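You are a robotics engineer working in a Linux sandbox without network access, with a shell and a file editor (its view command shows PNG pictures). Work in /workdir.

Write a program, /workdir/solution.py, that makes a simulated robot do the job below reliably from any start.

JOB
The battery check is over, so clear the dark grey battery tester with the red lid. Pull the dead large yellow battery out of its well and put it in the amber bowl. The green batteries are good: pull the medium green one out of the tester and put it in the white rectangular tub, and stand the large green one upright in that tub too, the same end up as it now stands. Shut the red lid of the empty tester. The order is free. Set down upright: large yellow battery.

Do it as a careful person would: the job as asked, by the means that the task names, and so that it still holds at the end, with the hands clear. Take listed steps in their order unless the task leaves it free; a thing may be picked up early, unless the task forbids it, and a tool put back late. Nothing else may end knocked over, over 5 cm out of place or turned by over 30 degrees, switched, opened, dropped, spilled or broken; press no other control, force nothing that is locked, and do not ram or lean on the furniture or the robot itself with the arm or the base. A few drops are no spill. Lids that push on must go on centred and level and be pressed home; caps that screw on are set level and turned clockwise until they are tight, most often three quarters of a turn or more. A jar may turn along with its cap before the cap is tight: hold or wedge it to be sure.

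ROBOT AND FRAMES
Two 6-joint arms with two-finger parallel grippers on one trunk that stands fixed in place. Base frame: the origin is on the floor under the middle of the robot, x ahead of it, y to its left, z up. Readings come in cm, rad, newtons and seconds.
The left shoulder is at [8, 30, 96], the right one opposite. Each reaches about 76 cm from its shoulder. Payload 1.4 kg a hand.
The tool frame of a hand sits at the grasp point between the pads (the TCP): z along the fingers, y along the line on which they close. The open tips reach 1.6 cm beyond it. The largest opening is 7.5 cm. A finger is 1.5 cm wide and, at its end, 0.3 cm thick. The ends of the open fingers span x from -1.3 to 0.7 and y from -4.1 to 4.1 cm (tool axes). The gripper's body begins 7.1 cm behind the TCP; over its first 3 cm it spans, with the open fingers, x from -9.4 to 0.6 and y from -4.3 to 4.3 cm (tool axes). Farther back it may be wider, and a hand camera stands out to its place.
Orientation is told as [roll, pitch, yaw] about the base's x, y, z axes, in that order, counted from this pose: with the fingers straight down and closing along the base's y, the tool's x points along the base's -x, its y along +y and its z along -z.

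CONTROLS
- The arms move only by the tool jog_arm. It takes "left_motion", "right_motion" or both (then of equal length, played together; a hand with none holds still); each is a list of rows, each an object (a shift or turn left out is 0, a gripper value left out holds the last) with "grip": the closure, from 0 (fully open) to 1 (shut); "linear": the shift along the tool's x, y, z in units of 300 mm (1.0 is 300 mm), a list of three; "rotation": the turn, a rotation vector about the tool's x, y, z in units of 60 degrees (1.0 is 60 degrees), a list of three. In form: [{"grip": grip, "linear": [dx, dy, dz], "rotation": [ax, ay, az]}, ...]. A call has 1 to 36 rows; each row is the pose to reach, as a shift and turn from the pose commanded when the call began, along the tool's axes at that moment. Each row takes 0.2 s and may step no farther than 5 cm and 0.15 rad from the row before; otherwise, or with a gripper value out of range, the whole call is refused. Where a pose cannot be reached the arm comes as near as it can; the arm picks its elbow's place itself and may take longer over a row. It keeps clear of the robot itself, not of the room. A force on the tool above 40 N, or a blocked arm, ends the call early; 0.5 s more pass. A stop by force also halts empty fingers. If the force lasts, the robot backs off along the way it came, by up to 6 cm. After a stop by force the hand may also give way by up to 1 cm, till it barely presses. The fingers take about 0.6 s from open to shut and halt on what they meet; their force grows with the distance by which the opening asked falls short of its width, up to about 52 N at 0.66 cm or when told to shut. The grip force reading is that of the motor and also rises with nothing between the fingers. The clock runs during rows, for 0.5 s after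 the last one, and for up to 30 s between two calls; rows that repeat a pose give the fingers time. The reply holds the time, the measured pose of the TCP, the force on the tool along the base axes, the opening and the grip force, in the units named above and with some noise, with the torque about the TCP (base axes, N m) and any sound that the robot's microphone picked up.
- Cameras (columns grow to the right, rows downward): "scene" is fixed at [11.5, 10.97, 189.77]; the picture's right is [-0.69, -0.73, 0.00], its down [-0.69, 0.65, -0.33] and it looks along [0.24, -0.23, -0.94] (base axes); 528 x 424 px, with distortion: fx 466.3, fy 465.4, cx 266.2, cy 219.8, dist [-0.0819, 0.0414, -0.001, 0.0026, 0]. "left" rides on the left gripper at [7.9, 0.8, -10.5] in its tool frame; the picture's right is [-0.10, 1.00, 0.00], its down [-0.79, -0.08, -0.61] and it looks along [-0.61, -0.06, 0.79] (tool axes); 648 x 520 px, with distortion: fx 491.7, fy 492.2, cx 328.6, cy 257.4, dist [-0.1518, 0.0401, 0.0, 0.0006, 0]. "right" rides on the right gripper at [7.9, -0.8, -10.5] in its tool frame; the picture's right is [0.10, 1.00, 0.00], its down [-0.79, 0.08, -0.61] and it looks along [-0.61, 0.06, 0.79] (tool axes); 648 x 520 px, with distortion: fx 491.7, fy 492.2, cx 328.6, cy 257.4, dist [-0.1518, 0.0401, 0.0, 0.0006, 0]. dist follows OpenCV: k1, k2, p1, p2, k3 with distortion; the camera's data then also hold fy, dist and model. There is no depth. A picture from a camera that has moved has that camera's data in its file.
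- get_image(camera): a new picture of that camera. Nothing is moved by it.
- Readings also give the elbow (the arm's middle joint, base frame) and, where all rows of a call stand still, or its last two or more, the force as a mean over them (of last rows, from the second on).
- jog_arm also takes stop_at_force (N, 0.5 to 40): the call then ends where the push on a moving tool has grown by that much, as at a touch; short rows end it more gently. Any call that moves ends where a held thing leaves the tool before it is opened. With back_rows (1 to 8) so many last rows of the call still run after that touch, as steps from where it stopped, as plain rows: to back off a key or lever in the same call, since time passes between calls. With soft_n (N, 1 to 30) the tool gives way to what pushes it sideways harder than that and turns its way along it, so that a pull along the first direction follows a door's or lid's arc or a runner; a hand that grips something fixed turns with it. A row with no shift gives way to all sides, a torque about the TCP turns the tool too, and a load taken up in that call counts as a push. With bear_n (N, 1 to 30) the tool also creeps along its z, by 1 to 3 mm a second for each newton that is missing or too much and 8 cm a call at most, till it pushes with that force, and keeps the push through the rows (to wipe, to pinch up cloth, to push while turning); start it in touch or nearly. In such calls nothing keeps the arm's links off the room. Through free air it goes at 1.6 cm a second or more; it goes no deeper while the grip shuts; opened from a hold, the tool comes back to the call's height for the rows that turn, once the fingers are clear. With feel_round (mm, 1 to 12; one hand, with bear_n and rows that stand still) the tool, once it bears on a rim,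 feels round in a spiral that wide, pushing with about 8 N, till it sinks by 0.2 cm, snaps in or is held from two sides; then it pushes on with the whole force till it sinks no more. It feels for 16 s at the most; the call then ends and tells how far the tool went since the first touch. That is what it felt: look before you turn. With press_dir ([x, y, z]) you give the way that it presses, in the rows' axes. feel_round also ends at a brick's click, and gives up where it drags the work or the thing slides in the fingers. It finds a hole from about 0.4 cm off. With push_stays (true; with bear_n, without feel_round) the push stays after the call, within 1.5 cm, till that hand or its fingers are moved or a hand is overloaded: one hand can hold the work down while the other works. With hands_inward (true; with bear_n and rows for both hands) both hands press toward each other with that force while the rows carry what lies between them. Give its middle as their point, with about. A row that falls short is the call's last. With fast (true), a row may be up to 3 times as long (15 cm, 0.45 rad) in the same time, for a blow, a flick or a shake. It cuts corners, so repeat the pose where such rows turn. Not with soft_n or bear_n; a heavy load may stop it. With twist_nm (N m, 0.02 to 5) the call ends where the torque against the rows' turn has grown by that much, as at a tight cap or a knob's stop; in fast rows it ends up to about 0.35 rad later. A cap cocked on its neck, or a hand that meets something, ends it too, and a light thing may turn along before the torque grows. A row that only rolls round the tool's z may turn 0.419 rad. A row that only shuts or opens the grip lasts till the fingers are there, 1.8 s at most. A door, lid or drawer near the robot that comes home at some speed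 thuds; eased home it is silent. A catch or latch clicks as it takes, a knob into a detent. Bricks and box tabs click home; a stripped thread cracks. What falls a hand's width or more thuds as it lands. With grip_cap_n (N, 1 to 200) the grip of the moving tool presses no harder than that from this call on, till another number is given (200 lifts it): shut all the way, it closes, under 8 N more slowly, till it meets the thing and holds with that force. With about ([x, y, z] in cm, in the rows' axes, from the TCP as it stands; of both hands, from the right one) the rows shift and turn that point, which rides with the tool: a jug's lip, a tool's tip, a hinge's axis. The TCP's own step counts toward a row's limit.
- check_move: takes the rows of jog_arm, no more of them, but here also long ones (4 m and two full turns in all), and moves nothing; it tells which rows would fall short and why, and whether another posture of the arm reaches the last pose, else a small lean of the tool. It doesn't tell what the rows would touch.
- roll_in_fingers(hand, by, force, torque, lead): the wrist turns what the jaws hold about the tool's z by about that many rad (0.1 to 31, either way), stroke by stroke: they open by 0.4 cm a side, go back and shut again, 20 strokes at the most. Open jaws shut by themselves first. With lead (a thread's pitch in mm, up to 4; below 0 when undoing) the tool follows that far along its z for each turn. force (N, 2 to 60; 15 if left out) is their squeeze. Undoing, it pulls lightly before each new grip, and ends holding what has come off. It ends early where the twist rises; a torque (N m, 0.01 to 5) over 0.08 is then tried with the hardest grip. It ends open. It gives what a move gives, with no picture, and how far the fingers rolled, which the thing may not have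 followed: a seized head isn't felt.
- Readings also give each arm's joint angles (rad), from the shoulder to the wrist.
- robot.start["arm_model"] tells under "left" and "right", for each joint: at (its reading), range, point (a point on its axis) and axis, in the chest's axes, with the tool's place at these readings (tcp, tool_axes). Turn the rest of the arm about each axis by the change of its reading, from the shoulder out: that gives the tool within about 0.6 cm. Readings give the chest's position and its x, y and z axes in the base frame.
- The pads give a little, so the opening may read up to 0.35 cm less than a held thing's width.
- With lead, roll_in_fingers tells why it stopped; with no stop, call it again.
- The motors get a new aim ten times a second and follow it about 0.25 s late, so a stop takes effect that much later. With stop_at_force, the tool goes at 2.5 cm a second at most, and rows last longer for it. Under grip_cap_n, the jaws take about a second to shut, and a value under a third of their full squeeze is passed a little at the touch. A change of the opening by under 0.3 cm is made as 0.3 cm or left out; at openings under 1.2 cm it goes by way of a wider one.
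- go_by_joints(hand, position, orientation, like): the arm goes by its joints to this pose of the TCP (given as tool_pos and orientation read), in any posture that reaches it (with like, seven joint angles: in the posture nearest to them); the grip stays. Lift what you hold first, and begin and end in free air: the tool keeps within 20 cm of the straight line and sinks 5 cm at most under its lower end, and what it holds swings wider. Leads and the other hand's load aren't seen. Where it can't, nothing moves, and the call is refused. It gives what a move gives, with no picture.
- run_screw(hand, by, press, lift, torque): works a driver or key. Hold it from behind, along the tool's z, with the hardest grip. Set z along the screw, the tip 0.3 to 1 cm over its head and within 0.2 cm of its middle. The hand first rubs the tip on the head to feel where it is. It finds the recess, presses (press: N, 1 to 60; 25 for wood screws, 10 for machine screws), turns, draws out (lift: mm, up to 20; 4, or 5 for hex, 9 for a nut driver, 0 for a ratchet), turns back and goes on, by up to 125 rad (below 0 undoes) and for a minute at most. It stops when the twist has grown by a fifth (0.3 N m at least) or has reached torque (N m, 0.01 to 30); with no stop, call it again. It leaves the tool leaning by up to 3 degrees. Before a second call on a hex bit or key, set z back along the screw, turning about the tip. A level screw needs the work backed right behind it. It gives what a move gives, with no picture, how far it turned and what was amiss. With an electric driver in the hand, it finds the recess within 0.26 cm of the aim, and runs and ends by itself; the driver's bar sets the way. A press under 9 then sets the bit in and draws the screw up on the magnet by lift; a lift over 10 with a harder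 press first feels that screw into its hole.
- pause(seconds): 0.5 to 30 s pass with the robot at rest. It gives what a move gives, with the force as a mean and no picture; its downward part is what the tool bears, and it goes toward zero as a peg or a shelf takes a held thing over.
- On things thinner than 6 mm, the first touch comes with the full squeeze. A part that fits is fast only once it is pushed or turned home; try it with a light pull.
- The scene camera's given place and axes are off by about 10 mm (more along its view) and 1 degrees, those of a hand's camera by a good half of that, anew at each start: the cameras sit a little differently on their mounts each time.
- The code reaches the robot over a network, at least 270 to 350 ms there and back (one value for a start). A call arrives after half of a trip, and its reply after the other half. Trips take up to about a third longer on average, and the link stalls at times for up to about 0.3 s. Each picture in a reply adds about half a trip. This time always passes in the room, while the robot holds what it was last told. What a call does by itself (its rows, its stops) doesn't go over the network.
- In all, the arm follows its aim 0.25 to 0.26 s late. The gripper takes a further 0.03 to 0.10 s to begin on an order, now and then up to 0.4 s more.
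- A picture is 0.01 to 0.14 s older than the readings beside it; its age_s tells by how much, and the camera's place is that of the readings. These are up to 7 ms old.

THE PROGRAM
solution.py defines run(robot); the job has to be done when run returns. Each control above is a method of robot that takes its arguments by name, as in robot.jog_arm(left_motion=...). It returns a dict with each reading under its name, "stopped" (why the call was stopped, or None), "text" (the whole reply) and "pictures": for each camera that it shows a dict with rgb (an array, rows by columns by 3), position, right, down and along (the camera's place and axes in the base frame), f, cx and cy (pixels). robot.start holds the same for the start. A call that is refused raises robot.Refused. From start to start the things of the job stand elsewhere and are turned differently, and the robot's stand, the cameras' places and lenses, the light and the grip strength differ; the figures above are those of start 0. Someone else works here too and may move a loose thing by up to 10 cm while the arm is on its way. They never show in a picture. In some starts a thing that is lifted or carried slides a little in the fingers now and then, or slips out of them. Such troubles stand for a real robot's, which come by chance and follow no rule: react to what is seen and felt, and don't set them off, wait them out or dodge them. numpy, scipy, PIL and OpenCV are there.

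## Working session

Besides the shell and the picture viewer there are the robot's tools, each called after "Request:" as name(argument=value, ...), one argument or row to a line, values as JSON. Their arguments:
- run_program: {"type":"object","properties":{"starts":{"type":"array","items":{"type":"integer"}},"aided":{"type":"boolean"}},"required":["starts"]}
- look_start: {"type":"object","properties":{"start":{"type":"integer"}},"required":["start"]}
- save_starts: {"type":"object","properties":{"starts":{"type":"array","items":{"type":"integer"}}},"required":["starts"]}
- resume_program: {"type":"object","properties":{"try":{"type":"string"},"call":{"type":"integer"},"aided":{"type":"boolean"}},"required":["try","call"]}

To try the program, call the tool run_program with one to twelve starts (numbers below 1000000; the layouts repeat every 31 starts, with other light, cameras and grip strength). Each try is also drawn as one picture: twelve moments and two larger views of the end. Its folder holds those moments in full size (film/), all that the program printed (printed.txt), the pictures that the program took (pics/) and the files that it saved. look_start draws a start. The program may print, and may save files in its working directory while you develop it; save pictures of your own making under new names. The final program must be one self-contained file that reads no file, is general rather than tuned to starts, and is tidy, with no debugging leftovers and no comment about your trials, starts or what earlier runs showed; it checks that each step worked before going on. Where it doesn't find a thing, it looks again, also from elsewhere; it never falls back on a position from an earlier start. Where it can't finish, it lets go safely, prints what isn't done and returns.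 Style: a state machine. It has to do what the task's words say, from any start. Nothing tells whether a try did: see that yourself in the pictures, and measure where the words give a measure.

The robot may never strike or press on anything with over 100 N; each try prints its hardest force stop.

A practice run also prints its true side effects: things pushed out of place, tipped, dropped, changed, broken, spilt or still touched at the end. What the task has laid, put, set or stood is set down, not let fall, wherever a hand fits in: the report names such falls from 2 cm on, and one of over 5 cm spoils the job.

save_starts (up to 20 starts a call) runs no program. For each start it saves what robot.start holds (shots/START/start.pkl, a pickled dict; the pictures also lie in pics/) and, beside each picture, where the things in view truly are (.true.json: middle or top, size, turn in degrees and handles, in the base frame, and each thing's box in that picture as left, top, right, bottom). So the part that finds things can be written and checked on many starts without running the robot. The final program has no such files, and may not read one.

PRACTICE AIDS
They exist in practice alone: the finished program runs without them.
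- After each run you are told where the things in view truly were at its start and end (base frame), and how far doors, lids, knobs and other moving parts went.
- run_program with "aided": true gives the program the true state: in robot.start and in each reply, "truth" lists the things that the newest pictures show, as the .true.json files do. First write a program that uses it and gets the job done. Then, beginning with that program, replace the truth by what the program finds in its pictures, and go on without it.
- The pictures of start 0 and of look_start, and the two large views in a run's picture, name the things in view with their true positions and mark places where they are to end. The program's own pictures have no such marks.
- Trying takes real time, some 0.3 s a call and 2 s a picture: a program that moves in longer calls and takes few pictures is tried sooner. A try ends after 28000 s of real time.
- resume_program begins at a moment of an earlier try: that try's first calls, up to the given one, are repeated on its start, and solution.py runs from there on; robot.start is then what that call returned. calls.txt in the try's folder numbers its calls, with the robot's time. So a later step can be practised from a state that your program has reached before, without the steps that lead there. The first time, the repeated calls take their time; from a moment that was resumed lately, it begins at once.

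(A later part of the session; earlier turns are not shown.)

```bash
cd /workdir; cat src/30_vision.py src/40_things.py
```

```text
# ---------------------------------------------------------------- pictures

LABEL_TINTS = {"green": (-2.2, 2.2, 0.0), "yellow": (-1.2, 2.7, -1.5)}


def camera_pose(picture):
    axes = np.c_[picture["right"], picture["down"], picture["along"]]
    return Pose(np.array(picture["position"], float), rot(rotvec(axes)))


def ramp(value, low, high):
    return np.clip((value - low) / (high - low), 0, 1)


def sample(image, pixels):
    return map_coordinates(image, [pixels[..., 1], pixels[..., 0]], order=1, mode="nearest")


class View:
    """A picture with its camera's pose and a map for each colour that is looked for."""

    def __init__(self, picture, camera=None, blur=0.6):
        self.picture, self.camera = picture, camera or camera_pose(picture)
        self.focal = np.array([picture["f"], picture.get("fy", picture["f"])])
        self.centre = np.array([picture["cx"], picture["cy"]])
        self.dist = np.array(picture.get("dist", np.zeros(5)), float)
        self.image = image = cv2.GaussianBlur(picture["rgb"].astype(np.float32), (0, 0), blur)
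        self.hidden, self.screens = np.zeros(image.shape[:2], bool), []
        r, g, b = np.moveaxis(image / (image.max(2, keepdims=True) + 12), 2, 0)
        light = np.log(image.mean(2) + 8) / 1.2
        self.maps = {
            "red": ramp(r - g - 0.6 * np.abs(g - b), 0.1, 0.36),
            "orange": ramp(r - b, 0.3, 0.5) * ramp(r - g, 0.1, 0.2) * ramp(g - b, 0.03, 0.1),
            "yellow": ramp(np.minimum(r, g) - b - 0.8 * np.maximum(np.abs(r - g) - 0.2, 0), 0.15, 0.5),
            "green": ramp(g - r - 1.5 * np.maximum(b - g, 0), 0.03, 0.28),
            "pale": light,
            "dark": -light,
            "bare": light,
        }

    def label_view(self, colour, distance):
        """This view with a map for labels that far away: their print is filled in, their edges are unbiased."""
        size = 2 * int(0.4 * self.focal[0] / distance) + 1
        disc = cv2.getStructuringElement(cv2.MORPH_ELLIPSE, (size, size))
        tint = self.image @ np.float32(LABEL_TINTS[colour]) / (cv2.GaussianBlur(self.image.max(2), (0, 0), 10) + 12)
        view = copy(self)
        view.maps = {**self.maps, colour: cv2.morphologyEx(tint, cv2.MORPH_CLOSE, disc)}
        return view

    def project(self, points):
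        local = self.camera.inner(points)
        depth = np.maximum(local[..., 2], 0.1)
        x, y = local[..., 0] / depth, local[..., 1] / depth
        k1, k2, p1, p2, k3 = self.dist
        r2 = np.minimum(x * x + y * y, 1.5)
        gain = 1 + r2 * (k1 + r2 * (k2 + r2 * k3))
        return self.centre + self.focal * np.stack([x * (gain + 2 * p1 * y) + p2 * (r2 + 2 * x * x),
                                                    y * (gain + 2 * p2 * x) + p1 * (r2 + 2 * y * y)], -1)

    def on_plane(self, pixel, height):
        """The point at that height which the pixel shows, or None if it looks over the plane."""
        flat = ((np.array(pixel, float) - self.centre) / self.focal).reshape(1, 1, 2)
        ray = self.camera.R @ np.r_[cv2.undistortPoints(flat, np.eye(3), self.dist).ravel(), 1]
        length = (height - self.camera.p[2]) / (ray[2] or 1e-9)
        return self.camera.p + length * ray if 0 < length < 200 else None

    def shows(self, pixels):
        size = np.array(self.hidden.shape[::-1])
        column, row = np.moveaxis(np.clip(pixels, 0, size - 1).astype(int), -1, 0)
        return ((pixels > 2) & (pixels < size - 3)).all(-1) & ~self.hidden[row, column]

    def screened(self, points):
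        """Which of these points lie behind one of the things listed as screens."""
        behind = np.zeros(len(points), bool)
        for model, pose in self.screens:
            eye = pose.inner(self.camera.p)
            for part in model.parts:
                length = part.hit(eye, pose.inner(points) - eye)
                behind |= (length > 0) & (length < 1)
        return behind

    def sees(self, points):
        return self.shows(self.project(points)) & ~self.screened(points)


class HandView(View):
    """A picture from a hand camera, in which the gripper hides a part."""

    def __init__(self, picture, hand, joints):
        super().__init__(picture, blur=0.9)
        self.hand, self.joints, self.width = hand, joints, hand.width
        self.place()

    def place(self):
        """Set the camera's pose and the gripper's mask from the hand's present calibration."""
        self.tool = self.hand.true(self.joints)
        self.camera = self.tool @ self.hand.mount
        mask = np.zeros(self.hidden.shape, np.uint8)
        for corners in Fingers(self.width).faces():
            rim = np.vstack([np.linspace(a, b, 6) for a, b in zip(corners, np.roll(corners, -1, 0))])
            cv2.fillPoly(mask, [self.project(self.tool.outer(rim)).astype(np.int32)], 1)
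        self.hidden = cv2.dilate(mask, np.ones((7, 7), np.uint8)) > 0


# ---------------------------------------------------------------- shapes

class Box:
    def __init__(self, colour, low, high, pose=ORIGIN):
        self.colour, self.ends, self.pose = colour, np.array([low, high], float), pose

    def hit(self, eye, rays):
        rays = rays @ self.pose.R
        along = (self.ends - self.pose.inner(eye))[:, None] / np.where(np.abs(rays) < 1e-9, 1e-9, rays)
        enter, leave = along.min(0).max(1), along.max(0).min(1)
        return np.where(enter <= leave, enter, np.inf)

    def edges(self, eye):
        points, ways = [], []
        for axis, way in enumerate(np.eye(3)):
            low, high = self.ends[:, axis]
            steps = np.linspace(low, high, max(2, int((high - low) / 0.4) + 1))[1:-1]
            for picks in ((0, 0), (0, 1), (1, 0), (1, 1)):
                corner = self.ends[np.roll((0,) + picks, axis), range(3)] * (1 - way)
                points.append(corner + steps[:, None] * way)
                ways.append(np.tile(way, (len(steps), 1)))
        return self.pose.outer(np.vstack(points)), np.vstack(ways) @ self.pose.R.T


class Cylinder:
    def __init__(self, colour, radius, low, high, centre=(0, 0)):
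        self.colour, self.radius, self.ends, self.centre = colour, radius, (low, high), np.r_[centre, 0.0]

    def hit(self, eye, rays):
        eye = eye - self.centre
        a, b = (rays[:, :2] ** 2).sum(1) + 1e-12, rays[:, :2] @ eye[:2]
        square = b * b - a * (eye[:2] @ eye[:2] - self.radius ** 2)
        half = np.sqrt(np.maximum(square, 0))
        caps = (np.array(self.ends) - eye[2])[:, None] / np.where(np.abs(rays[:, 2]) < 1e-9, 1e-9, rays[:, 2])
        enter, leave = np.maximum((-b - half) / a, caps.min(0)), np.minimum((half - b) / a, caps.max(0))
        return np.where((square > 0) & (enter <= leave), enter, np.inf)

    def edges(self, eye):
        eye = eye - self.centre
        graze = np.arccos(min(1, self.radius / (norm(eye[:2]) + 1e-9)))
        heights = np.linspace(*self.ends, max(4, int((self.ends[1] - self.ends[0]) / 0.2) + 2))[1:-1]
        angles = bearing(eye) + np.linspace(0, 2 * np.pi, 32, endpoint=False)
        ring = np.c_[np.cos(angles), np.sin(angles), 0 * angles]
        points = [self.radius * heading(bearing(eye) + turn) + heights[:, None] * UP for turn in (-graze, graze)]
        points += [self.radius * ring + end * UP for end in self.ends]
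        ways = [np.tile(UP, (2 * len(heights), 1))] + [np.cross(UP, ring)] * 2
        return np.vstack(points) + self.centre, np.vstack(ways)


class Model:
    """Coloured solids. Where two colours meet in a view, the first of them in COLOURS marks the edge.

    A bare part may be lighter or darker than what lies behind it; a plain one only hides things.
    """

    COLOURS = ("red", "yellow", "green", "pale", "dark", "bare", "plain")
    DARK, BARE, PLAIN = 4, 5, 6

    def __init__(self, parts):
        self.parts = parts
        self.ranks = np.array([self.COLOURS.index(part.colour) for part in parts])

    def cast(self, eye, points):
        """Colour rank and index of the part that each line of sight meets first; past the last if none."""
        lengths = np.array([part.hit(eye, points - eye) for part in self.parts])
        first, met = lengths.argmin(0), np.isfinite(lengths.min(0))
        return np.where(met, self.ranks[first], len(self.COLOURS)), np.where(met, first, len(self.parts))

    def outline(self, eye):
        """Points on the edges seen from eye, the way out of their colour, and that colour's rank."""
        edges = [part.edges(eye) for part in self.parts]
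        points = np.vstack([edge[0] for edge in edges])
        owner = np.repeat(range(len(edges)), [len(edge[0]) for edge in edges])
        normals = unit(np.cross(np.vstack([edge[1] for edge in edges]), points - eye))
        (a, part_a), (b, part_b) = self.cast(eye, points + 0.01 * normals), self.cast(eye, points - 0.01 * normals)
        first, second = np.minimum(a, b), np.maximum(a, b)
        keep = (a != b) & ((part_a == owner) | (part_b == owner)) & (first < self.PLAIN)
        keep &= (first != self.DARK) | (second != self.PLAIN)
        return points[keep], (normals * np.where(a < b, -1, 1)[:, None])[keep], first[keep]


class Fingers:
    """The outline of the two fingers as the hand's own camera sees it, in the tool frame."""

    CORNERS = np.array([[-5.26, 0, -5.0], [-0.66, 0, 1.57], [0.63, 0, 1.6], [0.63, 0.27, 1.6],
                        [0.66, 0.74, -1.11], [0.68, 2.55, -5.5], [0.68, 2.6, -7.5], [0.68, 0, -7.5]])
    POINTS_PER_EDGE = (16, 3, 2, 8, 10)

    def __init__(self, width):
        self.sides = [(self.CORNERS + [0, width / 2, 0]) * [1, side, 1] for side in (-1, 1)]

    def faces(self):
        palm = np.array([[0.6, -6, -5.9], [0.6, 6, -5.9], [0.6, 6, -10], [0.6, -6, -10]])
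        return self.sides + [corners[[0, 1, 2, 7]] for corners in self.sides] + [palm]

    def outline(self, eye):
        points, normals = [], []
        for side, corners in zip((-1, 1), self.sides):
            for a, b, count in zip(corners, corners[1:], self.POINTS_PER_EDGE):
                points.append(np.linspace(a, b, 2 * count + 1)[1::2])
                normals.append(side * unit(np.cross(b - a, points[-1] - eye)))
        points = np.vstack(points)
        return points, np.vstack(normals), np.full(len(points), Model.DARK)


# ---------------------------------------------------------------- fitting shapes to pictures

def trace(view, model, pose):
    """The model's outline in the picture: its points, their pixels, outward normals and colour ranks."""
    points, normals, ranks = model.outline(pose.inner(view.camera.p))
    pixels = view.project(pose.outer(points))
    return points, pixels, unit(view.project(pose.outer(points + 0.05 * normals)) - pixels), ranks


def find_edges(view, model, pose, reach):
    """Look across the outline for the edges. Gives points, edge pixels, normals and edge strengths."""
    points, pixels, normals, ranks = trace(view, model, pose)
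    seen = view.sees(pose.outer(points))
    points, pixels, normals, ranks = points[seen], pixels[seen], normals[seen], ranks[seen]
    steps = np.arange(-reach - 1, reach + 1.01, 0.5)
    profile = np.zeros((len(points), len(steps)))
    for rank in set(ranks):
        own = ranks == rank
        profile[own] = sample(view.maps[Model.COLOURS[rank]], pixels[own, None] + steps[:, None] * normals[own, None])
    fall, steps = profile[:, :-4] - profile[:, 4:], steps[2:-2]
    fall[ranks == Model.BARE] = 2 * np.abs(fall[ranks == Model.BARE])
    best = np.clip((fall * np.exp(-0.5 * (steps / reach) ** 2)).argmax(1), 1, len(steps) - 2)
    before, peak, after = (fall[range(len(best)), best + k] for k in (-1, 0, 1))
    offset = steps[best] + 0.25 * np.clip((before - after) / np.minimum(before - 2 * peak + after, -1e-9), -2, 2)
    strength = ramp(peak, 0.06, 0.25) * np.where(ranks > 2, 0.6, 1)
    return points, pixels + offset[:, None] * normals, normals, strength


def fit(sights, pose, pivot, spread, reaches=(16, 12, 8, 5, 4, 3), start=None):
    """Move a pose until the models lie on their edges in the (view, model) sights.

    The rows of spread are the likely shifts and turns (about pivot). The search begins at
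    the place of start, if given. Gives the pose and the share of the outline that was found.
    """
    def moved(amounts):
        twist = amounts @ spread
        return pose.turned(twist[3:], pivot).shifted(twist[:3])

    def gaps(amounts):
        now = moved(amounts)
        return np.concatenate([((view.project(now.outer(points)) - pixels) * normals).sum(1)
                               for (view, _), (points, pixels, normals, _) in zip(sights, edges)])

    amounts, free = np.linalg.pinv(spread[:, :3].T) @ ((start or pose).p - pose.p), np.eye(len(spread))
    for reach in reaches:
        edges = [find_edges(view, model, moved(amounts), reach) for view, model in sights]
        strength = np.concatenate([edge[3] for edge in edges])
        if len(strength) < 20:
            return pose, 0.0
        for _ in range(3):
            gap = gaps(amounts)
            slope = np.array([gaps(amounts + 1e-3 * step) - gap for step in free]) / 1e-3
            weighted = slope * strength ** 2 / ((reach / 4) ** 2 + gap ** 2)
            amounts = amounts - np.linalg.solve(weighted @ slope.T + free, weighted @ gap + amounts)
    return moved(amounts), np.mean((np.abs(gaps(amounts)) < reaches[-1] / 2) & (strength > 0.15))


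def spread_of(shifts, turns, axes=np.eye(3)):
    return np.diag(np.r_[shifts, turns]) @ np.kron(np.eye(2), axes.T)


def slide(view, model, pose, span, cell):
    """The pixel shift, within span, at which the model's outline meets most contrast, and that contrast."""
    points, pixels, normals, ranks = trace(view, model, pose)
    ranks = np.where(view.screened(pose.outer(points)), -1, ranks)
    count = int(span / cell)
    score = np.zeros((2 * count + 1,) * 2)
    for rank in set(ranks) - {-1}:
        image = cv2.GaussianBlur(view.maps[Model.COLOURS[rank]], (0, 0), 0.7 * cell)[::cell, ::cell]
        free = ~view.hidden[::cell, ::cell]
        image, free = (np.pad(layer, 2 * count + 3) for layer in (image * (0.4 if rank > 2 else 1), free))
        for pixel, normal in zip(pixels[ranks == rank] / cell + count + 3, normals[ranks == rank]):
            ends = np.round([pixel - 1.5 * normal, pixel + 1.5 * normal]).astype(int)
            if ends.min() >= 0 and (ends.max(0) + 2 * count < image.shape[::-1]).all():
                inner, outer = (np.s_[row:row + 2 * count + 1, column:column + 2 * count + 1] for column, row in ends)
                contrast = (image[inner] - image[outer]) * (free[inner] & free[outer])
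                score += np.abs(contrast) if rank == Model.BARE else contrast
    row, column = np.unravel_index(score.argmax(), score.shape)
    return (np.array([column, row]) - count) * cell, score.max() / max(len(pixels), 1)


def fit_mount(hand, views):
    """Measure where the hand's camera sits from the outline of the fingers in its pictures."""
    grid = np.stack(np.meshgrid(*[np.arange(-2, 2.01, 0.2)] * 3), -1).reshape(-1, 3)
    score, sights = -0.4 * norm(grid) ** 2, []
    for view in views:
        view, fingers = View(view.picture, hand.told_mount, blur=1.0), Fingers(view.width)
        points, _, normals, _ = trace(view, fingers, ORIGIN)
        pixels = view.project(points + grid[:, None])
        contrast = sample(view.maps["dark"], pixels - 5 * normals) - sample(view.maps["dark"], pixels + 5 * normals)
        score += np.clip(contrast, -0.2, 0.5).sum(1)
        sights.append((view, fingers))
    start = ORIGIN.shifted(grid[score.argmax()])
    tool, found = fit(sights, start, hand.told_mount.p, spread_of([0.6] * 3, [0.012] * 3), (14, 10, 6, 4, 3))
    return tool.inverse() @ hand.told_mount, found


# ---------------------------------------------------------------- the things of the job

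class Cell:
    """A battery. Its pose is that of its middle, with z toward the banded end."""

    def __init__(self, name, colour, radius, length, label, well, home, upright):
        self.name, self.colour, self.radius, self.length = name, colour, radius, length
        self.label, self.well, self.home, self.upright = label, well, home, upright
        self.in_well, self.set_down, self.ends_known = well is not None, False, True
        self.pose = self.last_place = None
        self.model = Model(self.parts(np.zeros(3), "bare"))
        self.rims = np.array([radius * heading(angle) + share * length * UP
                              for angle in np.arange(8) * 45 * DEG for share in (-0.5, 0, 0.5)])

    def lose(self, place):
        self.in_well, self.pose, self.last_place = False, None, place

    def height(self, pose):
        """How high the middle is over the floor when the battery rests like this."""
        return self.length / 2 if stands(pose) else self.radius

    def parts(self, middle, ends):
        """The label, the band above it and the metal foot."""
        foot, top = middle[2] - self.length / 2, middle[2] + self.length / 2
        return [Cylinder(self.colour, self.radius, foot + 0.04, foot + self.label, middle[:2]),
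                Cylinder(ends, self.radius, foot + self.label, top - 0.15, middle[:2]),
                Cylinder(ends, self.radius - 0.03, foot, foot + 0.04, middle[:2])]


class Tester:
    """The battery tester. Its frame lies on the counter under the lid's hinge, x pointing behind it."""

    NAME, LEAST_SCORE = "tester", 0.5
    HINGE = np.array([0, 0, 7.7])
    MIDDLE = np.array([-3, 0, 5.0])
    LID_OPEN = 100 * DEG
    BODY = [Box("dark", [-7.89, -5.97, 0], [0.38, 5.97, 1.07]),
            Box("dark", [-7.89, -5.97, 1], [-5.93, 5.97, 2.52]),
            Box("dark", [-0.4, -2.93, 1], [0.4, 2.93, 7.2]),
            Box("pale", [-7.6, -5.21, 2.52], [-5.83, 1.55, 2.54]),
            Cylinder("dark", 2.13, 1, 2.79, (-3, 3.4)),
            Cylinder("dark", 1.68, 1, 3.93, (-3, -0.8)),
            Cylinder("dark", 1.08, 1, 3.8, (-3, -4.09))]

    def __init__(self):
        self.pose, self.lid = None, self.LID_OPEN

    def lid_parts(self, angle):
        pose = Pose(self.HINGE, rot([0, angle, 0]))
        return [Box("red", [-4.56, -5.51, -0.11], [0.29, 5.51, 0.15], pose),
                Box("red", [-6.17, -1.44, -0.11], [-4.46, 1.44, 0.15], pose)]

    def on_lid(self, angle, far):
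        """The point of the lid's middle line that far from the hinge, in the tester's frame."""
        return self.HINGE + far * np.array([-np.cos(angle), 0, np.sin(angle)])

    def lid_middle(self):
        return self.on_lid(self.lid, 2.5)

    def model(self, cells, lid=None):
        held = [part for cell in cells if cell.in_well for part in cell.parts(cell.well, "plain")]
        return Model(self.BODY + self.lid_parts(self.lid if lid is None else lid) + held)

    def blocks(self):
        """Back, front, half width and height of the base, the wells and the lid."""
        tab = self.on_lid(self.lid, 6.2)
        return [(0.4, -7.9, 6, 2.5), (0.4, -5.1, 5.5, 3.9), (max(0.4, tab[0]), min(-0.4, tab[0]), 5.5, tab[2] + 0.2)]

    def depth(self, points):
        """How far inside the base the points lie, seen from above."""
        return ([4.15, 6] - np.abs(self.pose.inner(points)[..., :2] + [3.75, 0])).min(-1)


class Tub:
    """The white rectangular tub, with its long side along x."""

    NAME, LEAST_SCORE = "tub", 0.47
    HALF = np.array([10.0, 7.0])
    HEIGHT, FLOOR, WALL = 4.0, 0.4, 0.8
    WALLS = Model([Box("plain", [-10, -7, 0], [10, -6.7, 4]), Box("plain", [-10, 6.7, 0], [10, 7, 4]),
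                   Box("plain", [-10, -7, 0], [-9.7, 7, 4]), Box("plain", [9.7, -7, 0], [10, 7, 4])])

    def __init__(self):
        self.pose = None

    def spots(self):
        return self.pose.outer([[x, y, self.FLOOR] for x in (-5.5, -4, -2, 0, 2, 4, 5.5) for y in (-2.5, 0, 2.5)])

    def depth(self, points):
        """How far inside the rim the points lie, seen from above."""
        return (self.HALF - np.abs(self.pose.inner(points)[..., :2])).min(-1)


class Bowl:
    """The shallow amber bowl."""

    NAME, LEAST_SCORE = "bowl", 0.55
    RADIUS, HEIGHT, FLOOR, WALL = 9.8, 4.5, 0.9, 2.0

    def __init__(self):
        self.pose = None

    def spots(self):
        ring = [2 * heading(angle) for angle in np.arange(8) * 45 * DEG]
        return self.pose.outer([0 * UP] + ring) + self.FLOOR * UP

    def depth(self, points):
        """How far inside the rim the points lie, seen from above."""
        return self.RADIUS - norm(self.pose.inner(points)[..., :2])


def job_cells():
    return [Cell("large green battery", "green", 1.62, 6.1, 4.8, None, "tub", True),
            Cell("large yellow battery", "yellow", 1.62, 6.1, 4.85, np.array([-3, 3.4, 4.25]), "bowl", True),
            Cell("medium green battery", "green", 1.27, 5.0, 3.9, np.array([-3, -0.8, 4.8]), "tub", False)]


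def sight_tester(view, model, guess, span):
    """Fit the tester in a hand's picture, searching span pixels round the guess."""
    shift, _ = slide(view, model, guess, span, 4)
    middle = guess.outer(Tester.MIDDLE)
    turn = view.camera.R @ (np.array([-shift[1], shift[0], 0]) / view.focal[0])
    guess = guess.turned(turn, view.camera.p)
    return fit([(view, model)], guess, guess.outer(Tester.MIDDLE), spread_of([1.5] * 3, [0.08] * 3))


def lid_angle(view, tester, pose):
    """The angle at which the lid's outline meets most red edges."""
    def match(angle):
        _, pixels, normals, ranks = trace(view, tester.model([], angle), pose)
        red = (ranks == 0) & view.shows(pixels)
        inner, outer = (sample(view.maps["red"], pixels[red] + side * normals[red]) for side in (-2.5, 2.5))
        return (inner - outer).sum() / (red.sum() + 20)

    return max(np.arange(0, 101) * DEG, key=match)


def sight_cell(view, cell, guess, shifts, turns, axes=np.eye(3)):
    """Fit a battery in a hand's picture near a guess; shifts and turns (in these axes) tell how near."""
    ray = guess.p - view.camera.p
    pixels_per_cm = view.focal[0] / norm(ray)
    labels, spread = view.label_view(cell.colour, norm(ray)), spread_of(shifts, turns, axes)
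    starts = []
    for scale in (0.86, 0.93, 1, 1.07, 1.15):
        start = guess.shifted((scale - 1) * ray)
        shift, contrast = slide(labels, cell.model, start, 1.5 * pixels_per_cm, max(2, int(pixels_per_cm / 12)))
        starts.append((contrast, start.shifted(view.camera.R[:, :2] @ shift * scale / pixels_per_cm)))
    reaches = np.maximum(3, np.round(pixels_per_cm * np.array([0.4, 0.3, 0.2, 0.14, 0.1])))
    pose, found = max((fit([(labels, cell.model)], guess, guess.p, spread, reaches, start)
                       for _, start in sorted(starts, key=lambda pair: pair[0])[-3:]), key=lambda pair: pair[1])
    return pose, found * (colour_share(view, cell.model, pose, 0) > 0.25)


def stands(pose):
    return pose.R[2, 2] > 0.8


def sight_resting(view, cell, guess, doubt):
    """Fit a battery that stands or lies within doubt cm of a guess."""
    turns = [0.02, 0.02, 0] if stands(guess) else [0.06, 0.06, 0.25]
    pose, found = sight_cell(view, cell, guess, [doubt, doubt, 0.6], turns)
    return level(pose.p) if stands(guess) else pose, found


def end_for_end(cell, pose):
    """The pose that leaves the label where it is and has the band at its other end."""
    return pose.turned(np.pi * pose.R[:, 0], pose.outer([0, 0, (cell.label - cell.length) / 2]))


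def band_contrast(view, cell, pose):
    """How clearly the outline of the band shows, or None if it is out of view."""
    points, pixels, normals, ranks = trace(view, cell.model, pose)
    band = (ranks == Model.BARE) & (points[:, 2] > cell.label - cell.length / 2 + 0.3) & view.sees(pose.outer(points))
    if band.sum() < 8:
        return None
    across = pixels[band, None] + np.arange(-4, 4.1, 0.5)[:, None] * normals[band, None]
    profile = sample(view.maps["bare"], across)
    fall = profile[:, :-4] - profile[:, 4:]
    near = np.exp(-0.5 * (norm(points[band, None] - points[band]) / 0.35) ** 2)
    return np.minimum(np.abs(near @ fall / near.sum(1, keepdims=True)).max(1), 0.2).mean()


def end_evidence(view, cell):
    """How much a picture says that a lying battery has its band where it is thought to be, not at the other end."""
    sights = [sight_resting(view, cell, guess, 1) for guess in (cell.pose, end_for_end(cell, cell.pose))]
    contrasts = [band_contrast(view, cell, pose) for pose, _ in sights]
    if None in contrasts:
        return 0
    broadside = norm(np.cross(unit(cell.pose.p - view.camera.p), cell.pose.R[:, 2])) ** 2
    return broadside * (sights[0][1] - sights[1][1] + 3 * (contrasts[0] - contrasts[1]))


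def spot_cell(view, cell, pixel, floor):
    """Fit a battery, standing or lying in any direction, to a patch of its colour."""
    postures = [(np.eye(3), cell.label / 2)]
    postures += [(rot(yaw * UP) @ rot([0, 90 * DEG, 0]), cell.radius) for yaw in np.arange(0, 360, 20) * DEG]
    distance = norm(view.on_plane(pixel, floor + cell.radius) - view.camera.p)
    labels, pixels_per_cm, guesses = view.label_view(cell.colour, distance), view.focal[0] / distance, []
    for axes, height in postures:
        label = view.on_plane(pixel, floor + height)
        guess = Pose(label + (cell.length - cell.label) / 2 * axes[:, 2], axes)
        shift, contrast = slide(labels, cell.model, guess, 2 * pixels_per_cm, max(2, int(pixels_per_cm / 7)))
        shifted = view.on_plane(pixel + shift, floor + height)
        guesses.append((contrast, guess if shifted is None else guess.shifted(shifted - label)))
    tried = guesses[:1] + sorted(guesses[1:], key=lambda pair: pair[0])[-2:]
    return max((sight_resting(view, cell, guess, 3) for _, guess in tried), key=lambda pair: pair[1] + 0.06 * stands(pair[0]))


def colour_share(view, model, pose, index):
    """How much of a round part shows its colour, where the picture should show that part."""
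    part, eye = model.parts[index], pose.inner(view.camera.p)
    across = np.linspace(-0.8, 0.8, 7) * part.radius
    points = np.stack(np.meshgrid(across, across, np.linspace(*part.ends, 12)[1:-1]), -1).reshape(-1, 3)
    points = points[norm(points[:, :2]) < 0.85 * part.radius] + part.centre
    pixels = view.project(pose.outer(points))
    seen = view.sees(pose.outer(points)) & (model.cast(eye, points)[1] == index)
    return np.mean(sample(view.maps[part.colour], pixels[seen]) > 0.35) if seen.sum() > 10 else 0.0


def blobs(view, colour, least, known=()):
    """Middle pixel and area of each patch of a colour, the largest first. Known batteries are left out."""
    mask = ((view.maps[colour] > 0.4) & ~view.hidden).astype(np.uint8)
    for cell in known:
        corners = view.project(cell.pose.outer(1.15 * cell.rims)).astype(np.int32)
        cv2.fillConvexPoly(mask, cv2.convexHull(corners), 0)
    mask = cv2.morphologyEx(mask, cv2.MORPH_CLOSE, np.ones((5, 5), np.uint8))
    _, _, stats, middles = cv2.connectedComponentsWithStats(mask)
    areas = stats[1:, cv2.CC_STAT_AREA]
    return [(middles[1 + i], areas[i]) for i in np.argsort(-areas) if areas[i] >= least]
```

```bash
cd /workdir; cat src/50_scene.py src/60_plan.py
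```

```text
# ---------------------------------------------------------------- the scene camera

class SceneView(View):
    """A picture from the fixed camera, in which the arms hide a part."""

    def __init__(self, picture, hands):
        super().__init__(picture)
        mask = np.zeros(self.hidden.shape, np.uint8)
        for hand in hands:
            for centre, radius in hand.body():
                pixels = (radius + (0.7 if hand.calibrated else 2)) * self.focal[0] / self.camera.inner(centre)[2]
                cv2.circle(mask, tuple(int(value) for value in self.project(centre)), int(pixels), 1, -1)
        self.hidden = mask > 0


class Chart:
    """The counter as seen from straight above, true to scale at one height."""

    STEP, BORDER = 0.25, 14

    def __init__(self, view, height, middle=(55, 0), half=(25, 55)):
        self.places = self.grid(*np.add(half, self.BORDER)) + [middle[0], middle[1], COUNTER + height]
        self.pixels = view.project(self.places).astype(np.float32)
        self.seen = np.float32(view.shows(self.pixels))

    def grid(self, *half):
        x, y = (np.arange(-round(far / self.STEP), round(far / self.STEP) + 1) * self.STEP for far in half)
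        return np.stack(np.meshgrid(x, y, [0.0], indexing="ij"), -1)[:, :, 0]

    def draw(self, image):
        return cv2.remap(np.float32(image), self.pixels, None, cv2.INTER_LINEAR)

    def mean(self, layer, kernel):
        """The layer's mean under a kernel that is set on every place. It shrinks where little is seen."""
        kernel = np.float32(kernel / np.abs(kernel).sum())
        total, weight = (cv2.filter2D(np.float32(image), -1, mask, borderType=cv2.BORDER_CONSTANT)
                         for image, mask in ((layer * self.seen, kernel), (self.seen, np.abs(kernel))))
        return total / (0.85 * weight + 0.15)

    def peak(self, score):
        inside = (slice(int(self.BORDER / self.STEP), -int(self.BORDER / self.STEP)),) * 2
        best = np.unravel_index(score[inside].argmax(), score[inside].shape)
        return score[inside][best], np.r_[self.places[inside][best][:2], COUNTER]


def find_bowl(view, *region):
    """The bowl is an orange disc. Gives how well it shows, and its pose."""
    chart = Chart(view, Bowl.HEIGHT - 0.3, *region)
    radius = norm(chart.grid(12, 12)) - Bowl.RADIUS
    orange = chart.draw(view.maps["orange"])
    rim = chart.mean(orange, (-2 < radius) & (radius < -0.2)) - chart.mean(orange, (0 < radius) & (radius < 1.8))
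    score, place = chart.peak(0.7 * rim + 0.3 * chart.mean(orange, radius < 0))
    return score, level(place)


def find_tub(view, *region):
    """The tub is a rectangle of straight edges round a pale, smooth floor. Gives how well it shows, and its pose."""
    chart = Chart(view, Tub.HEIGHT - 0.3, *region)
    light = chart.draw(view.maps["pale"])
    slope = np.gradient(light, axis=0) + 1j * np.gradient(light, axis=1)
    lines = slope ** 2 / (np.abs(slope) ** 2 + 0.02 ** 2)
    grid, options = chart.grid(13, 13), []
    plain = (np.abs(slope) < 0.02) & (light > np.percentile(light, 90) - 0.55)
    floor = chart.mean(plain, norm(grid) < Tub.HALF[1] - 2)
    for yaw in np.arange(0, 180, 4) * DEG:
        inside = Tub.HALF - np.abs(level(0 * UP, yaw).inner(grid)[..., :2])
        band = np.exp(-0.5 * ((inside.min(-1) - 0.2) / 0.35) ** 2) * np.sign(inside[..., 1] - inside[..., 0])
        score, place = chart.peak(chart.mean((lines * np.exp(-2j * yaw)).real, band) * ramp(floor, 0, 0.6))
        options.append((score, level(place, yaw)))
    return max(options, key=lambda option: option[0])


def find_tester(view, tester, model):
    """The tester is fitted under each red patch. Gives how well it shows, and its pose."""
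    lid, starts = tester.lid_middle(), []
    for pixel, _ in blobs(view, "red", 25)[:8]:
        place = view.on_plane(pixel, COUNTER + lid[2])
        for yaw in np.arange(-180, 180, 15) * DEG if place is not None else ():
            guess = level(place - rot(yaw * UP) @ lid, yaw)
            shift, contrast = slide(view, model, guess, 10, 1)
            starts.append((contrast, guess.shifted(view.on_plane(pixel + shift, place[2]) - place)))
    options = [fit([(view, model)], guess, guess.outer(Tester.MIDDLE), spread_of([2, 2, 0], [0, 0, 0.2]), (6, 4, 3, 3))[::-1]
               for _, guess in sorted(starts, key=lambda pair: pair[0])[-4:]]
    return max(options, key=lambda option: option[0], default=(0, None))


def above_or_beside(height, top, beside):
    """Distance from an upright solid, given the height of a point and how far it is beside the solid."""
    above = height - top
    return np.where((above > 0) & (beside > 0), np.hypot(above, beside), np.maximum(above, beside))


class Scene:
    """What is known of the things on the counter, and how pictures update it."""

    def __init__(self, robot, hands):
        self.robot, self.hands, self.cells = robot, hands, job_cells()
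        self.tester, self.tub, self.bowl = Tester(), Tub(), Bowl()
        self.counter = None

    # ---- what is known

    def home(self, cell):
        return getattr(self, cell.home)

    def others(self, cell):
        return [other for other in self.cells if other is not cell and other.pose is not None]

    def is_done(self, cell):
        return (cell.set_down and cell.pose is not None and self.home(cell).depth(cell.pose.p) > 0
                and (stands(cell.pose) or not cell.upright))

    def floor_at(self, points):
        in_bowl = self.bowl.depth(points)
        return (COUNTER + Tub.FLOOR * (self.tub.depth(points) > 0) + 2.5 * (self.tester.depth(points) > 0.5)
                + (Bowl.FLOOR + 3 * ramp(-in_bowl, -5, 0) ** 2) * (in_bowl > 0.5))

    def room(self, points, cell):
        """How far the points are from walls, tester and other batteries, less the doubt about their places."""
        high, rooms = points[..., 2] - COUNTER, []
        for home in (self.tub, self.bowl):
            beside = np.abs(home.depth(points) - home.WALL / 2) - home.WALL / 2
            rooms.append(above_or_beside(high, home.HEIGHT, beside) - 0.7)
        for other in self.others(cell):
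            if not (other.in_well and cell.in_well):
                local = other.pose.inner(points)
                beside = norm(local[..., :2]) - other.radius
                rooms.append(above_or_beside(np.abs(local[..., 2]), other.length / 2, beside) - 0.4)
        x, y, _ = np.moveaxis(self.tester.pose.inner(points), -1, 0)
        for back, front, wide, top in self.tester.blocks()[:1 if cell.in_well else 3]:
            rooms.append(above_or_beside(high, top, np.max([x - back, front - x, np.abs(y) - wide], 0)) - 0.3)
        return np.min(rooms, 0)

    def is_counter(self, spot):
        """Whether the counter, which is much paler than the floor, reaches well round this spot."""
        view = self.counter
        ring = view.project([spot + far * heading(angle) for far in (3, 4.5) for angle in np.arange(12) * 30 * DEG])
        pale = np.percentile(view.maps["pale"], 90) - 0.6
        return np.mean(view.shows(ring) & (sample(view.maps["pale"], ring) > pale)) > 0.9

    # ---- the tester, the tub and the bowl

    def look(self):
        return SceneView(self.robot.get_image(camera="scene")["pictures"]["scene"], self.hands)

    def find(self, view, thing, *region):
        if thing is self.tester:
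            return find_tester(view, thing, thing.model(self.cells))
        return (find_tub if thing is self.tub else find_bowl)(view, *region)

    def relocate(self, thing, pose):
        """Give a thing a new pose. The batteries in it go along."""
        for cell in self.cells:
            if thing is self.tester and cell.in_well:
                cell.pose = level(pose.outer(cell.well))
            elif thing is self.home(cell) and self.is_done(cell) and norm(pose.p - thing.pose.p) > 1:
                cell.pose = cell.pose.shifted(pose.p - thing.pose.p)
        thing.pose = pose

    def survey(self, view, things):
        """Find these things anew. Gives those that did not show."""
        missing = []
        for thing in things:
            score, pose = self.find(view, thing)
            if score > thing.LEAST_SCORE:
                self.relocate(thing, pose)
            else:
                missing.append(thing)
        return missing

    def follow(self, home):
        """Look whether the tub or bowl, which the arm may partly hide, has been moved. If so, take its new place."""
        view = self.look()
        (here, _), (best, pose) = (self.find(view, home, home.pose.p, (far, far)) for far in (1.5, 12))
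        moved = best > max(here + 0.15, home.LEAST_SCORE)
        if moved:
            self.relocate(home, pose)
        return moved

    def see_tester(self, view, model=None):
        """Update the tester from a hand's picture. Gives its pose as this picture shows it."""
        model, known = model or self.tester.model(self.cells), self.tester.pose
        pose, found = fit([(view, model)], known, known.outer(Tester.MIDDLE), spread_of([1] * 3, [0.02, 0.02, 0.04]))
        if found < 0.6:
            pose, found = max((pose, found), sight_tester(view, model, known, 240), key=lambda pair: pair[1])
        if found < 0.5:
            raise Setback("the tester is not where it was")
        upright = level(0 * UP, bearing(pose.R[:, 0]))
        self.tester.pose = upright.shifted(pose.outer(Tester.MIDDLE) - upright.outer(Tester.MIDDLE))
        for cell in self.cells:
            if cell.in_well:
                cell.pose = level(pose.outer(cell.well))
        return pose

    def see_lid(self, view):
        self.tester.lid = lid_angle(view, self.tester, self.see_tester(view, Model(Tester.BODY)))

    # ---- the batteries

    def see_well(self, view, cell):
        """Update the tester, and look whether this battery is in its well."""
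        pose = self.see_tester(view)
        cell.in_well = colour_share(view, Model(cell.parts(cell.well, "plain") + Tester.BODY), pose, 0) > 0.15
        cell.pose = level(pose.outer(cell.well)) if cell.in_well else None
        return cell.in_well

    def screen(self, view, cell):
        """Tell the view what may hide a part of this battery."""
        view.screens = [(Tub.WALLS, self.tub.pose), (self.tester.model([]), self.tester.pose)]
        view.screens += [(other.model, other.pose) for other in self.others(cell)]

    def off_floor(self, cell, pose):
        """How far a battery in this pose is from the height at which it would rest there."""
        return abs(pose.p[2] - self.floor_at(pose.p) - cell.height(pose))

    def see_cell(self, view, cell):
        """Update a battery from a hand's picture. Gives whether it is about where it was."""
        place = cell.pose.p
        if cell.in_well:
            there = self.see_well(view, cell)
        else:
            self.screen(view, cell)
            cell.pose, found = sight_resting(view, cell, cell.pose, 1.5)
            there = found > 0.5 and self.off_floor(cell, cell.pose) < 2.5
        if not there:
            cell.lose(place)
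        return there

    def spot(self, view, cell):
        """Search a hand's picture for a lost battery. One that the picture's edge cuts off needs another look."""
        self.screen(view, cell)
        for pixel, area in blobs(view, cell.colour, 150, self.others(cell))[:5]:
            middle = view.on_plane(pixel, COUNTER + 2.5)
            if middle is None or norm(middle - view.camera.p) > 60 or view.on_plane(pixel, COUNTER + 7) is None:
                continue
            if 0.15 < area / (2 * cell.radius * cell.label * (view.focal[0] / norm(middle - view.camera.p)) ** 2) < 2.5:
                pose, found = spot_cell(view, cell, pixel, self.floor_at(middle))
                if found > 0.55 and self.off_floor(cell, pose) < 1.7:
                    cell.last_place = pose.p
                    if view.shows(view.project(pose.outer(cell.rims))).mean() > 0.85:
                        cell.pose, cell.ends_known = pose, stands(pose)
                    return

    def take_stock(self, view):
        """Check the loose batteries that a hand's picture should show, and search it for the lost ones."""
        for cell in self.cells:
            if cell.pose is not None and not cell.in_well:
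                self.screen(view, cell)
                if view.sees(cell.pose.outer(cell.rims)).mean() > 0.6 and norm(cell.pose.p - view.camera.p) < 42:
                    self.see_cell(view, cell)
        for cell in self.cells:
            if cell.pose is None:
                self.spot(view, cell)

    def patches(self, cell):
        """Places where the scene camera shows the colour of a lost battery, the likeliest first."""
        view = self.look()
        near = self.tester.pose.p if cell.last_place is None else cell.last_place
        places = [view.on_plane(pixel, COUNTER + cell.radius)
                  for pixel, area in blobs(view, cell.colour, 15, self.others(cell)) if area < 900]
        return sorted((place for place in places if norm(place - near) < 35), key=lambda place: norm(place - near))


# ---------------------------------------------------------------- planning

Grasp = namedtuple("Grasp", "cost hand axes")
Place = namedtuple("Place", "cost spot axes final")


def hand_spheres(opening):
    """Spheres (x, y, z, radius in the tool frame) that cover the fingers, the gripper and its camera."""
    half = opening / 2
    finger = np.array([[0.2, half + 0.1, 1.3, 0.4], [0.1, half + 0.3, -1, 0.6], [-1.5, half + 0.3, -1, 0.6],
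                       [-0.3, half + 0.8, -3, 1.0], [-0.6, half + 1.2, -5, 1.3], [-4, half + 1.2, -5, 1.3],
                       [-1.4, 3, -9, 2.1], [-7.4, 3, -9, 2.1]])
    return np.vstack([finger, finger * [1, -1, 1, 1], [[8.6, 0, -11.4, 2.2], [4, 0, -11.5, 1.2]]])


def cheapest(options):
    return min(options, key=lambda option: option.cost)


def askew(pose, axes):
    """The angle by which a battery in this pose is not square to the line on which the fingers close."""
    return np.arcsin(min(1, abs(pose.R[:, 2] @ axes[:, 1])))


class Planner:
    """Chooses the hand and its axes for a grasp, the spot where the battery is set down, and the way there."""

    TILTS = np.arange(30, 69, 2.5) * DEG
    TURNS = np.array([0, -10, 10, -20, 20, -30, 30, -40, 40]) * DEG
    DEPTH, SHORT = 1.5, 0.3
    PIVOT, SQUARE = 2.0, 12 * DEG
    CARRY_HEIGHT = 6.2

    def __init__(self, hands, scene):
        self.hands, self.scene = hands, scene

    def rooms(self, poses, opening, cell, held=None):
        """The room that the hand, with the battery if it is held, has in each of these poses."""
        spheres = hand_spheres(opening)
        if held:
            spheres = np.vstack([spheres, np.c_[held.outer(cell.rims), np.zeros(len(cell.rims))]])
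        points = np.array([pose.outer(spheres[:, :3]) for pose in poses])
        over_floor = points[..., 2] - self.scene.floor_at(points) + 2 * (spheres[:, 2] > -4)
        return (np.minimum(self.scene.room(points, cell), over_floor) - spheres[:, 3]).min(1)

    def cost(self, hand, poses, opening, cell):
        margin = hand.margin(*poses)
        if margin < 0.4:
            return np.inf
        room = self.rooms(poses, opening, cell).min()
        return 0.5 * max(0, 2.5 - margin) + 2 * max(0, 1 - room) + 10 * max(0, -room)

    # ---- taking hold

    def opening(self, cell, axes):
        if cell.in_well or stands(cell.pose):
            return 2 * cell.radius + (0.8 if cell.in_well else 2.6)
        skew = askew(cell.pose, axes)
        return min(FULL_OPENING, (2 * cell.radius + 2 * np.sin(skew)) / np.cos(skew) + 1.6)

    def tip_room(self, cell, axes):
        """How far behind the axis of a lying battery the TCP has to stay for the fingertips to clear the floor."""
        dip = np.abs(axes[2]) @ [0.65, self.opening(cell, axes) / 2 + 0.27, 1.6]
        return max(0.85, (dip + 0.25 - cell.radius) / -axes[2, 2])

    def will_pivot(self, cell, axes):
        return cell.upright and not stands(cell.pose) and askew(cell.pose, axes) < self.SQUARE

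    def standing_grip(self, cell, middle, axes):
        return Pose(middle + (cell.length / 2 - self.DEPTH) * UP - self.SHORT * ahead(axes), axes)

    def approach(self, cell, axes):
        """Poses to look from, to pause just before the battery, and to grip it."""
        if stands(cell.pose):
            grip = self.standing_grip(cell, cell.pose.p, axes)
            before = grip.shifted(-3.6 * ahead(axes))
        else:
            point = cell.pose.outer(self.will_pivot(cell, axes) * self.PIVOT * UP)
            grip = Pose(point - self.tip_room(cell, axes) * axes[:, 2], axes)
            before = grip.shifted(-3 * axes[:, 2] + 1.5 * UP)
        if cell.in_well:
            return grip.shifted(6 * UP - 7 * ahead(axes)), before, grip
        tilt = np.arccos(-axes[2, 2])
        axes = rot(np.clip(tilt - 42 * DEG, 0, 12 * DEG) * np.cross(UP, ahead(axes))) @ axes
        look = Pose(cell.pose.p - axes @ [-2.5, 0, 11.5], axes)
        return look.shifted(max(0, COUNTER + 9 - look.p[2]) * UP), before, grip

    def well_cost(self, cell, yaw):
        """The fingers pass best between two batteries when the neighbour lies a little farther off."""
        turn = wrap(yaw - bearing(self.scene.tester.pose.R[:, 0]))
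        for other in self.scene.others(cell):
            if other.in_well:
                away = turn * np.sign(other.well[1] - cell.well[1]) / DEG
                return (away - 8) ** 2 / 400 if -16 < away < 30 else np.inf
        return (turn / DEG) ** 2 / 1500 if abs(turn) < 36 * DEG else np.inf

    def rate(self, cell, hand, axes, liking):
        if liking < np.inf:
            poses = self.approach(cell, axes)
            lifted = poses[2].shifted((3 if stands(cell.pose) else 5) * UP)
            liking += self.cost(hand, poses + (lifted,), self.opening(cell, axes), cell)
        return Grasp(liking, hand, axes)

    def standing_grasps(self, cell, hand):
        """The best grasp at each lean of the tool."""
        radial = hand.radial(cell.pose.p)
        likings = [0.8 * abs(turn) + (self.well_cost(cell, radial + turn) if cell.in_well else 0) for turn in self.TURNS]
        return [cheapest(self.rate(cell, hand, tool_axes(radial + turn, tilt), liking + abs(tilt - 45 * DEG))
                         for turn, liking in zip(self.TURNS, likings)) for tilt in self.TILTS]

    def lying_grasps(self, cell, hand):
        """The best grasp at each lean of the tool. Fingers that close askew turn the battery square."""
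        grasps = []
        for tilt in np.arange(10, 56, 5) * DEG:
            options = [Grasp(np.inf, hand, None)]
            for turn in np.arange(-60, 61, 15) * DEG:
                upright = tool_axes(hand.radial(cell.pose.p) + turn, tilt)
                x, y, _ = cell.pose.R[:, 2] @ upright
                for roll in np.array([1, 0.75, 0.5, 0.25, 0]) * np.arctan(y / (x or 1e-9)):
                    axes = upright @ rot(roll * UP)
                    skew, slope = askew(cell.pose, axes), abs(axes[2, 1])
                    if skew < 42 * DEG and self.tip_room(cell, axes) < 1.3:
                        liking = 5 * skew ** 2 + 8 * slope ** 2 + 0.6 * abs(turn) + 0.3 * abs(roll)
                        options.append(self.rate(cell, hand, axes, liking))
            grasps.append(cheapest(options))
        return grasps

    # ---- setting down

    def stance(self, cell, held, spot, axes):
        """The tool's pose, turned least from these axes, in which the held battery rests on the spot."""
        axis = axes @ held.R[:, 2]
        standing = cell.upright or axis[2] > 0.7
        axes = rot(between(axis, UP if standing else without(axis, UP))) @ axes
        return Pose(spot + (cell.length / 2 if standing else cell.radius) * UP - axes @ held.p, axes)

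    def place_cost(self, cell, hand, held, spot, axes):
        down = self.stance(cell, held, spot, axes)
        return self.cost(hand, (down, down.shifted(5.5 * UP)), 2 * cell.radius + 1.8, cell)

    def place(self, cell, hand, held, axes, spots, final):
        """The best of the (spot, liking) pairs for setting down a battery that is held with these axes."""
        best = Place(np.inf, None, None, final)
        for spot, liking in sorted(spots, key=lambda pair: pair[1]):
            for turn in np.array([0, -20, 20, -40, 40]) * DEG:
                cost = liking + 0.8 * abs(turn)
                if cost < best.cost:
                    turned = rot((hand.radial(spot) + turn - bearing(axes[:, 2])) * UP) @ axes
                    cost += self.place_cost(cell, hand, held, spot, turned)
                    best = cheapest([best, Place(cost, spot, turned, final)])
        return best

    def elbow_room(self, cell, spot):
        gaps = [norm((other.pose.p - spot)[:2]) for other in self.scene.others(cell)]
        return max(0, 7.5 - min(gaps, default=9)) ** 2 / 2

    def home_spots(self, cell, hand):
        """Spots in the battery's home. One that leaves room for another battery is liked better."""
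        scene, home = self.scene, self.scene.home(cell)
        shared = any(other is not cell and other.home == cell.home and not scene.is_done(other) for other in scene.cells)
        spots = []
        for spot in home.spots():
            off = home.pose.inner(spot)
            liking = 0.6 * max(0, 6 - home.depth(spot)) + 0.05 * norm(off[:2]) + self.elbow_room(cell, spot)
            if shared:
                liking += max(0, 4 - abs(off[0])) - 0.08 * (spot - home.pose.p) @ heading(hand.radial(spot)) + 0.5
            spots.append((spot, liking))
        return spots

    def relay_spots(self, cell):
        """Free spots on the counter from which the hand on the home's side can take the battery on."""
        scene = self.scene
        base = min((hand.arm.base for hand in self.hands), key=lambda base: norm(base - scene.home(cell).pose.p))
        spots = []
        for x in range(-21, 0, 3):
            for y in range(-18, 19, 3):
                spot = np.r_[scene.tester.pose.p[:2] + [x, y], COUNTER]
                room = -max(thing.depth(spot) for thing in (scene.tub, scene.bowl, scene.tester))
                if room > 3.5 and scene.is_counter(spot):
                    far = norm((spot - base)[:2])
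                    spots.append((spot, 3 + 0.4 * max(0, 7 - room) + 0.3 * max(0, far - 54) + self.elbow_room(cell, spot)))
        return spots

    def best_place(self, cell, hand, held, axes, relays):
        home = self.place(cell, hand, held, axes, self.home_spots(cell, hand), True)
        return cheapest([home, self.place(cell, hand, held, axes, relays, False)]) if home.cost > 3 else home

    def plan(self, cell, present):
        """The grasp that is cheapest together with its place, or None. The present hand is liked better."""
        relays, best, least = self.relay_spots(cell), None, 30
        grasps = [grasp._replace(cost=grasp.cost + (0 if hand is present else 0.4)) for hand in self.hands
                  for grasp in (self.standing_grasps if stands(cell.pose) else self.lying_grasps)(cell, hand)]
        for grasp in sorted(grasps, key=lambda grasp: grasp.cost):
            cost = grasp.cost
            if cost < least and (stands(cell.pose) or not cell.upright):
                held = squared(self.approach(cell, grasp.axes)[2].inverse() @ cell.pose)
                cost += self.best_place(cell, grasp.hand, held, grasp.axes, relays).cost
            if cost < least:
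                best, least = grasp, cost
        return best

    # ---- carrying

    def route(self, cell, hand, held, down):
        """Poses that take the held battery over its spot with most room, and no higher than is needed."""
        def at_height(pose, height):
            return pose.shifted((COUNTER + height - (pose @ held).outer(cell.rims)[:, 2].min()) * UP)

        start, best, least = hand.goal, None, np.inf
        for height in self.CARRY_HEIGHT + np.array([0, 2.5, 5]):
            for back, bow in ((0, 0), (4, 0), (0, 6), (4, 6), (4, 12)):
                first = at_height(start.shifted(-back * ahead(start.R)), height)
                last = at_height(down, height)
                middle = first.toward(last, 0.5)
                middle = hand.within_reach(middle.shifted(-bow * heading(hand.radial(middle.p))))
                way = [first, middle, last, at_height(down, self.CARRY_HEIGHT)]
                poses = [a.toward(b, share) for a, b in zip(way, way[1:])
                         for share in np.linspace(0, 1, int(norm(b.p - a.p) / 1.5) + 1, endpoint=False)]
                cost = 0.5 * (height - self.CARRY_HEIGHT) + 0.1 * (back + bow)
                cost += (np.maximum(0, 1.5 - self.rooms(poses, 2 * cell.radius, cell, held)) ** 2).sum()
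                if cost < least and hand.margin(*poses) > 0:
                    best, least = way, cost
        if best is None:
            raise Setback(f"there is no way for the {cell.name}")
        return best


def squared(held):
    """A battery's pose in the tool frame once the closing fingers have centred it and turned it square."""
    axis = held.R[:, 2]
    return Pose(held.p * [1, 0, 1], rot(between(axis, axis * [1, 0, 1])) @ held.R)
```

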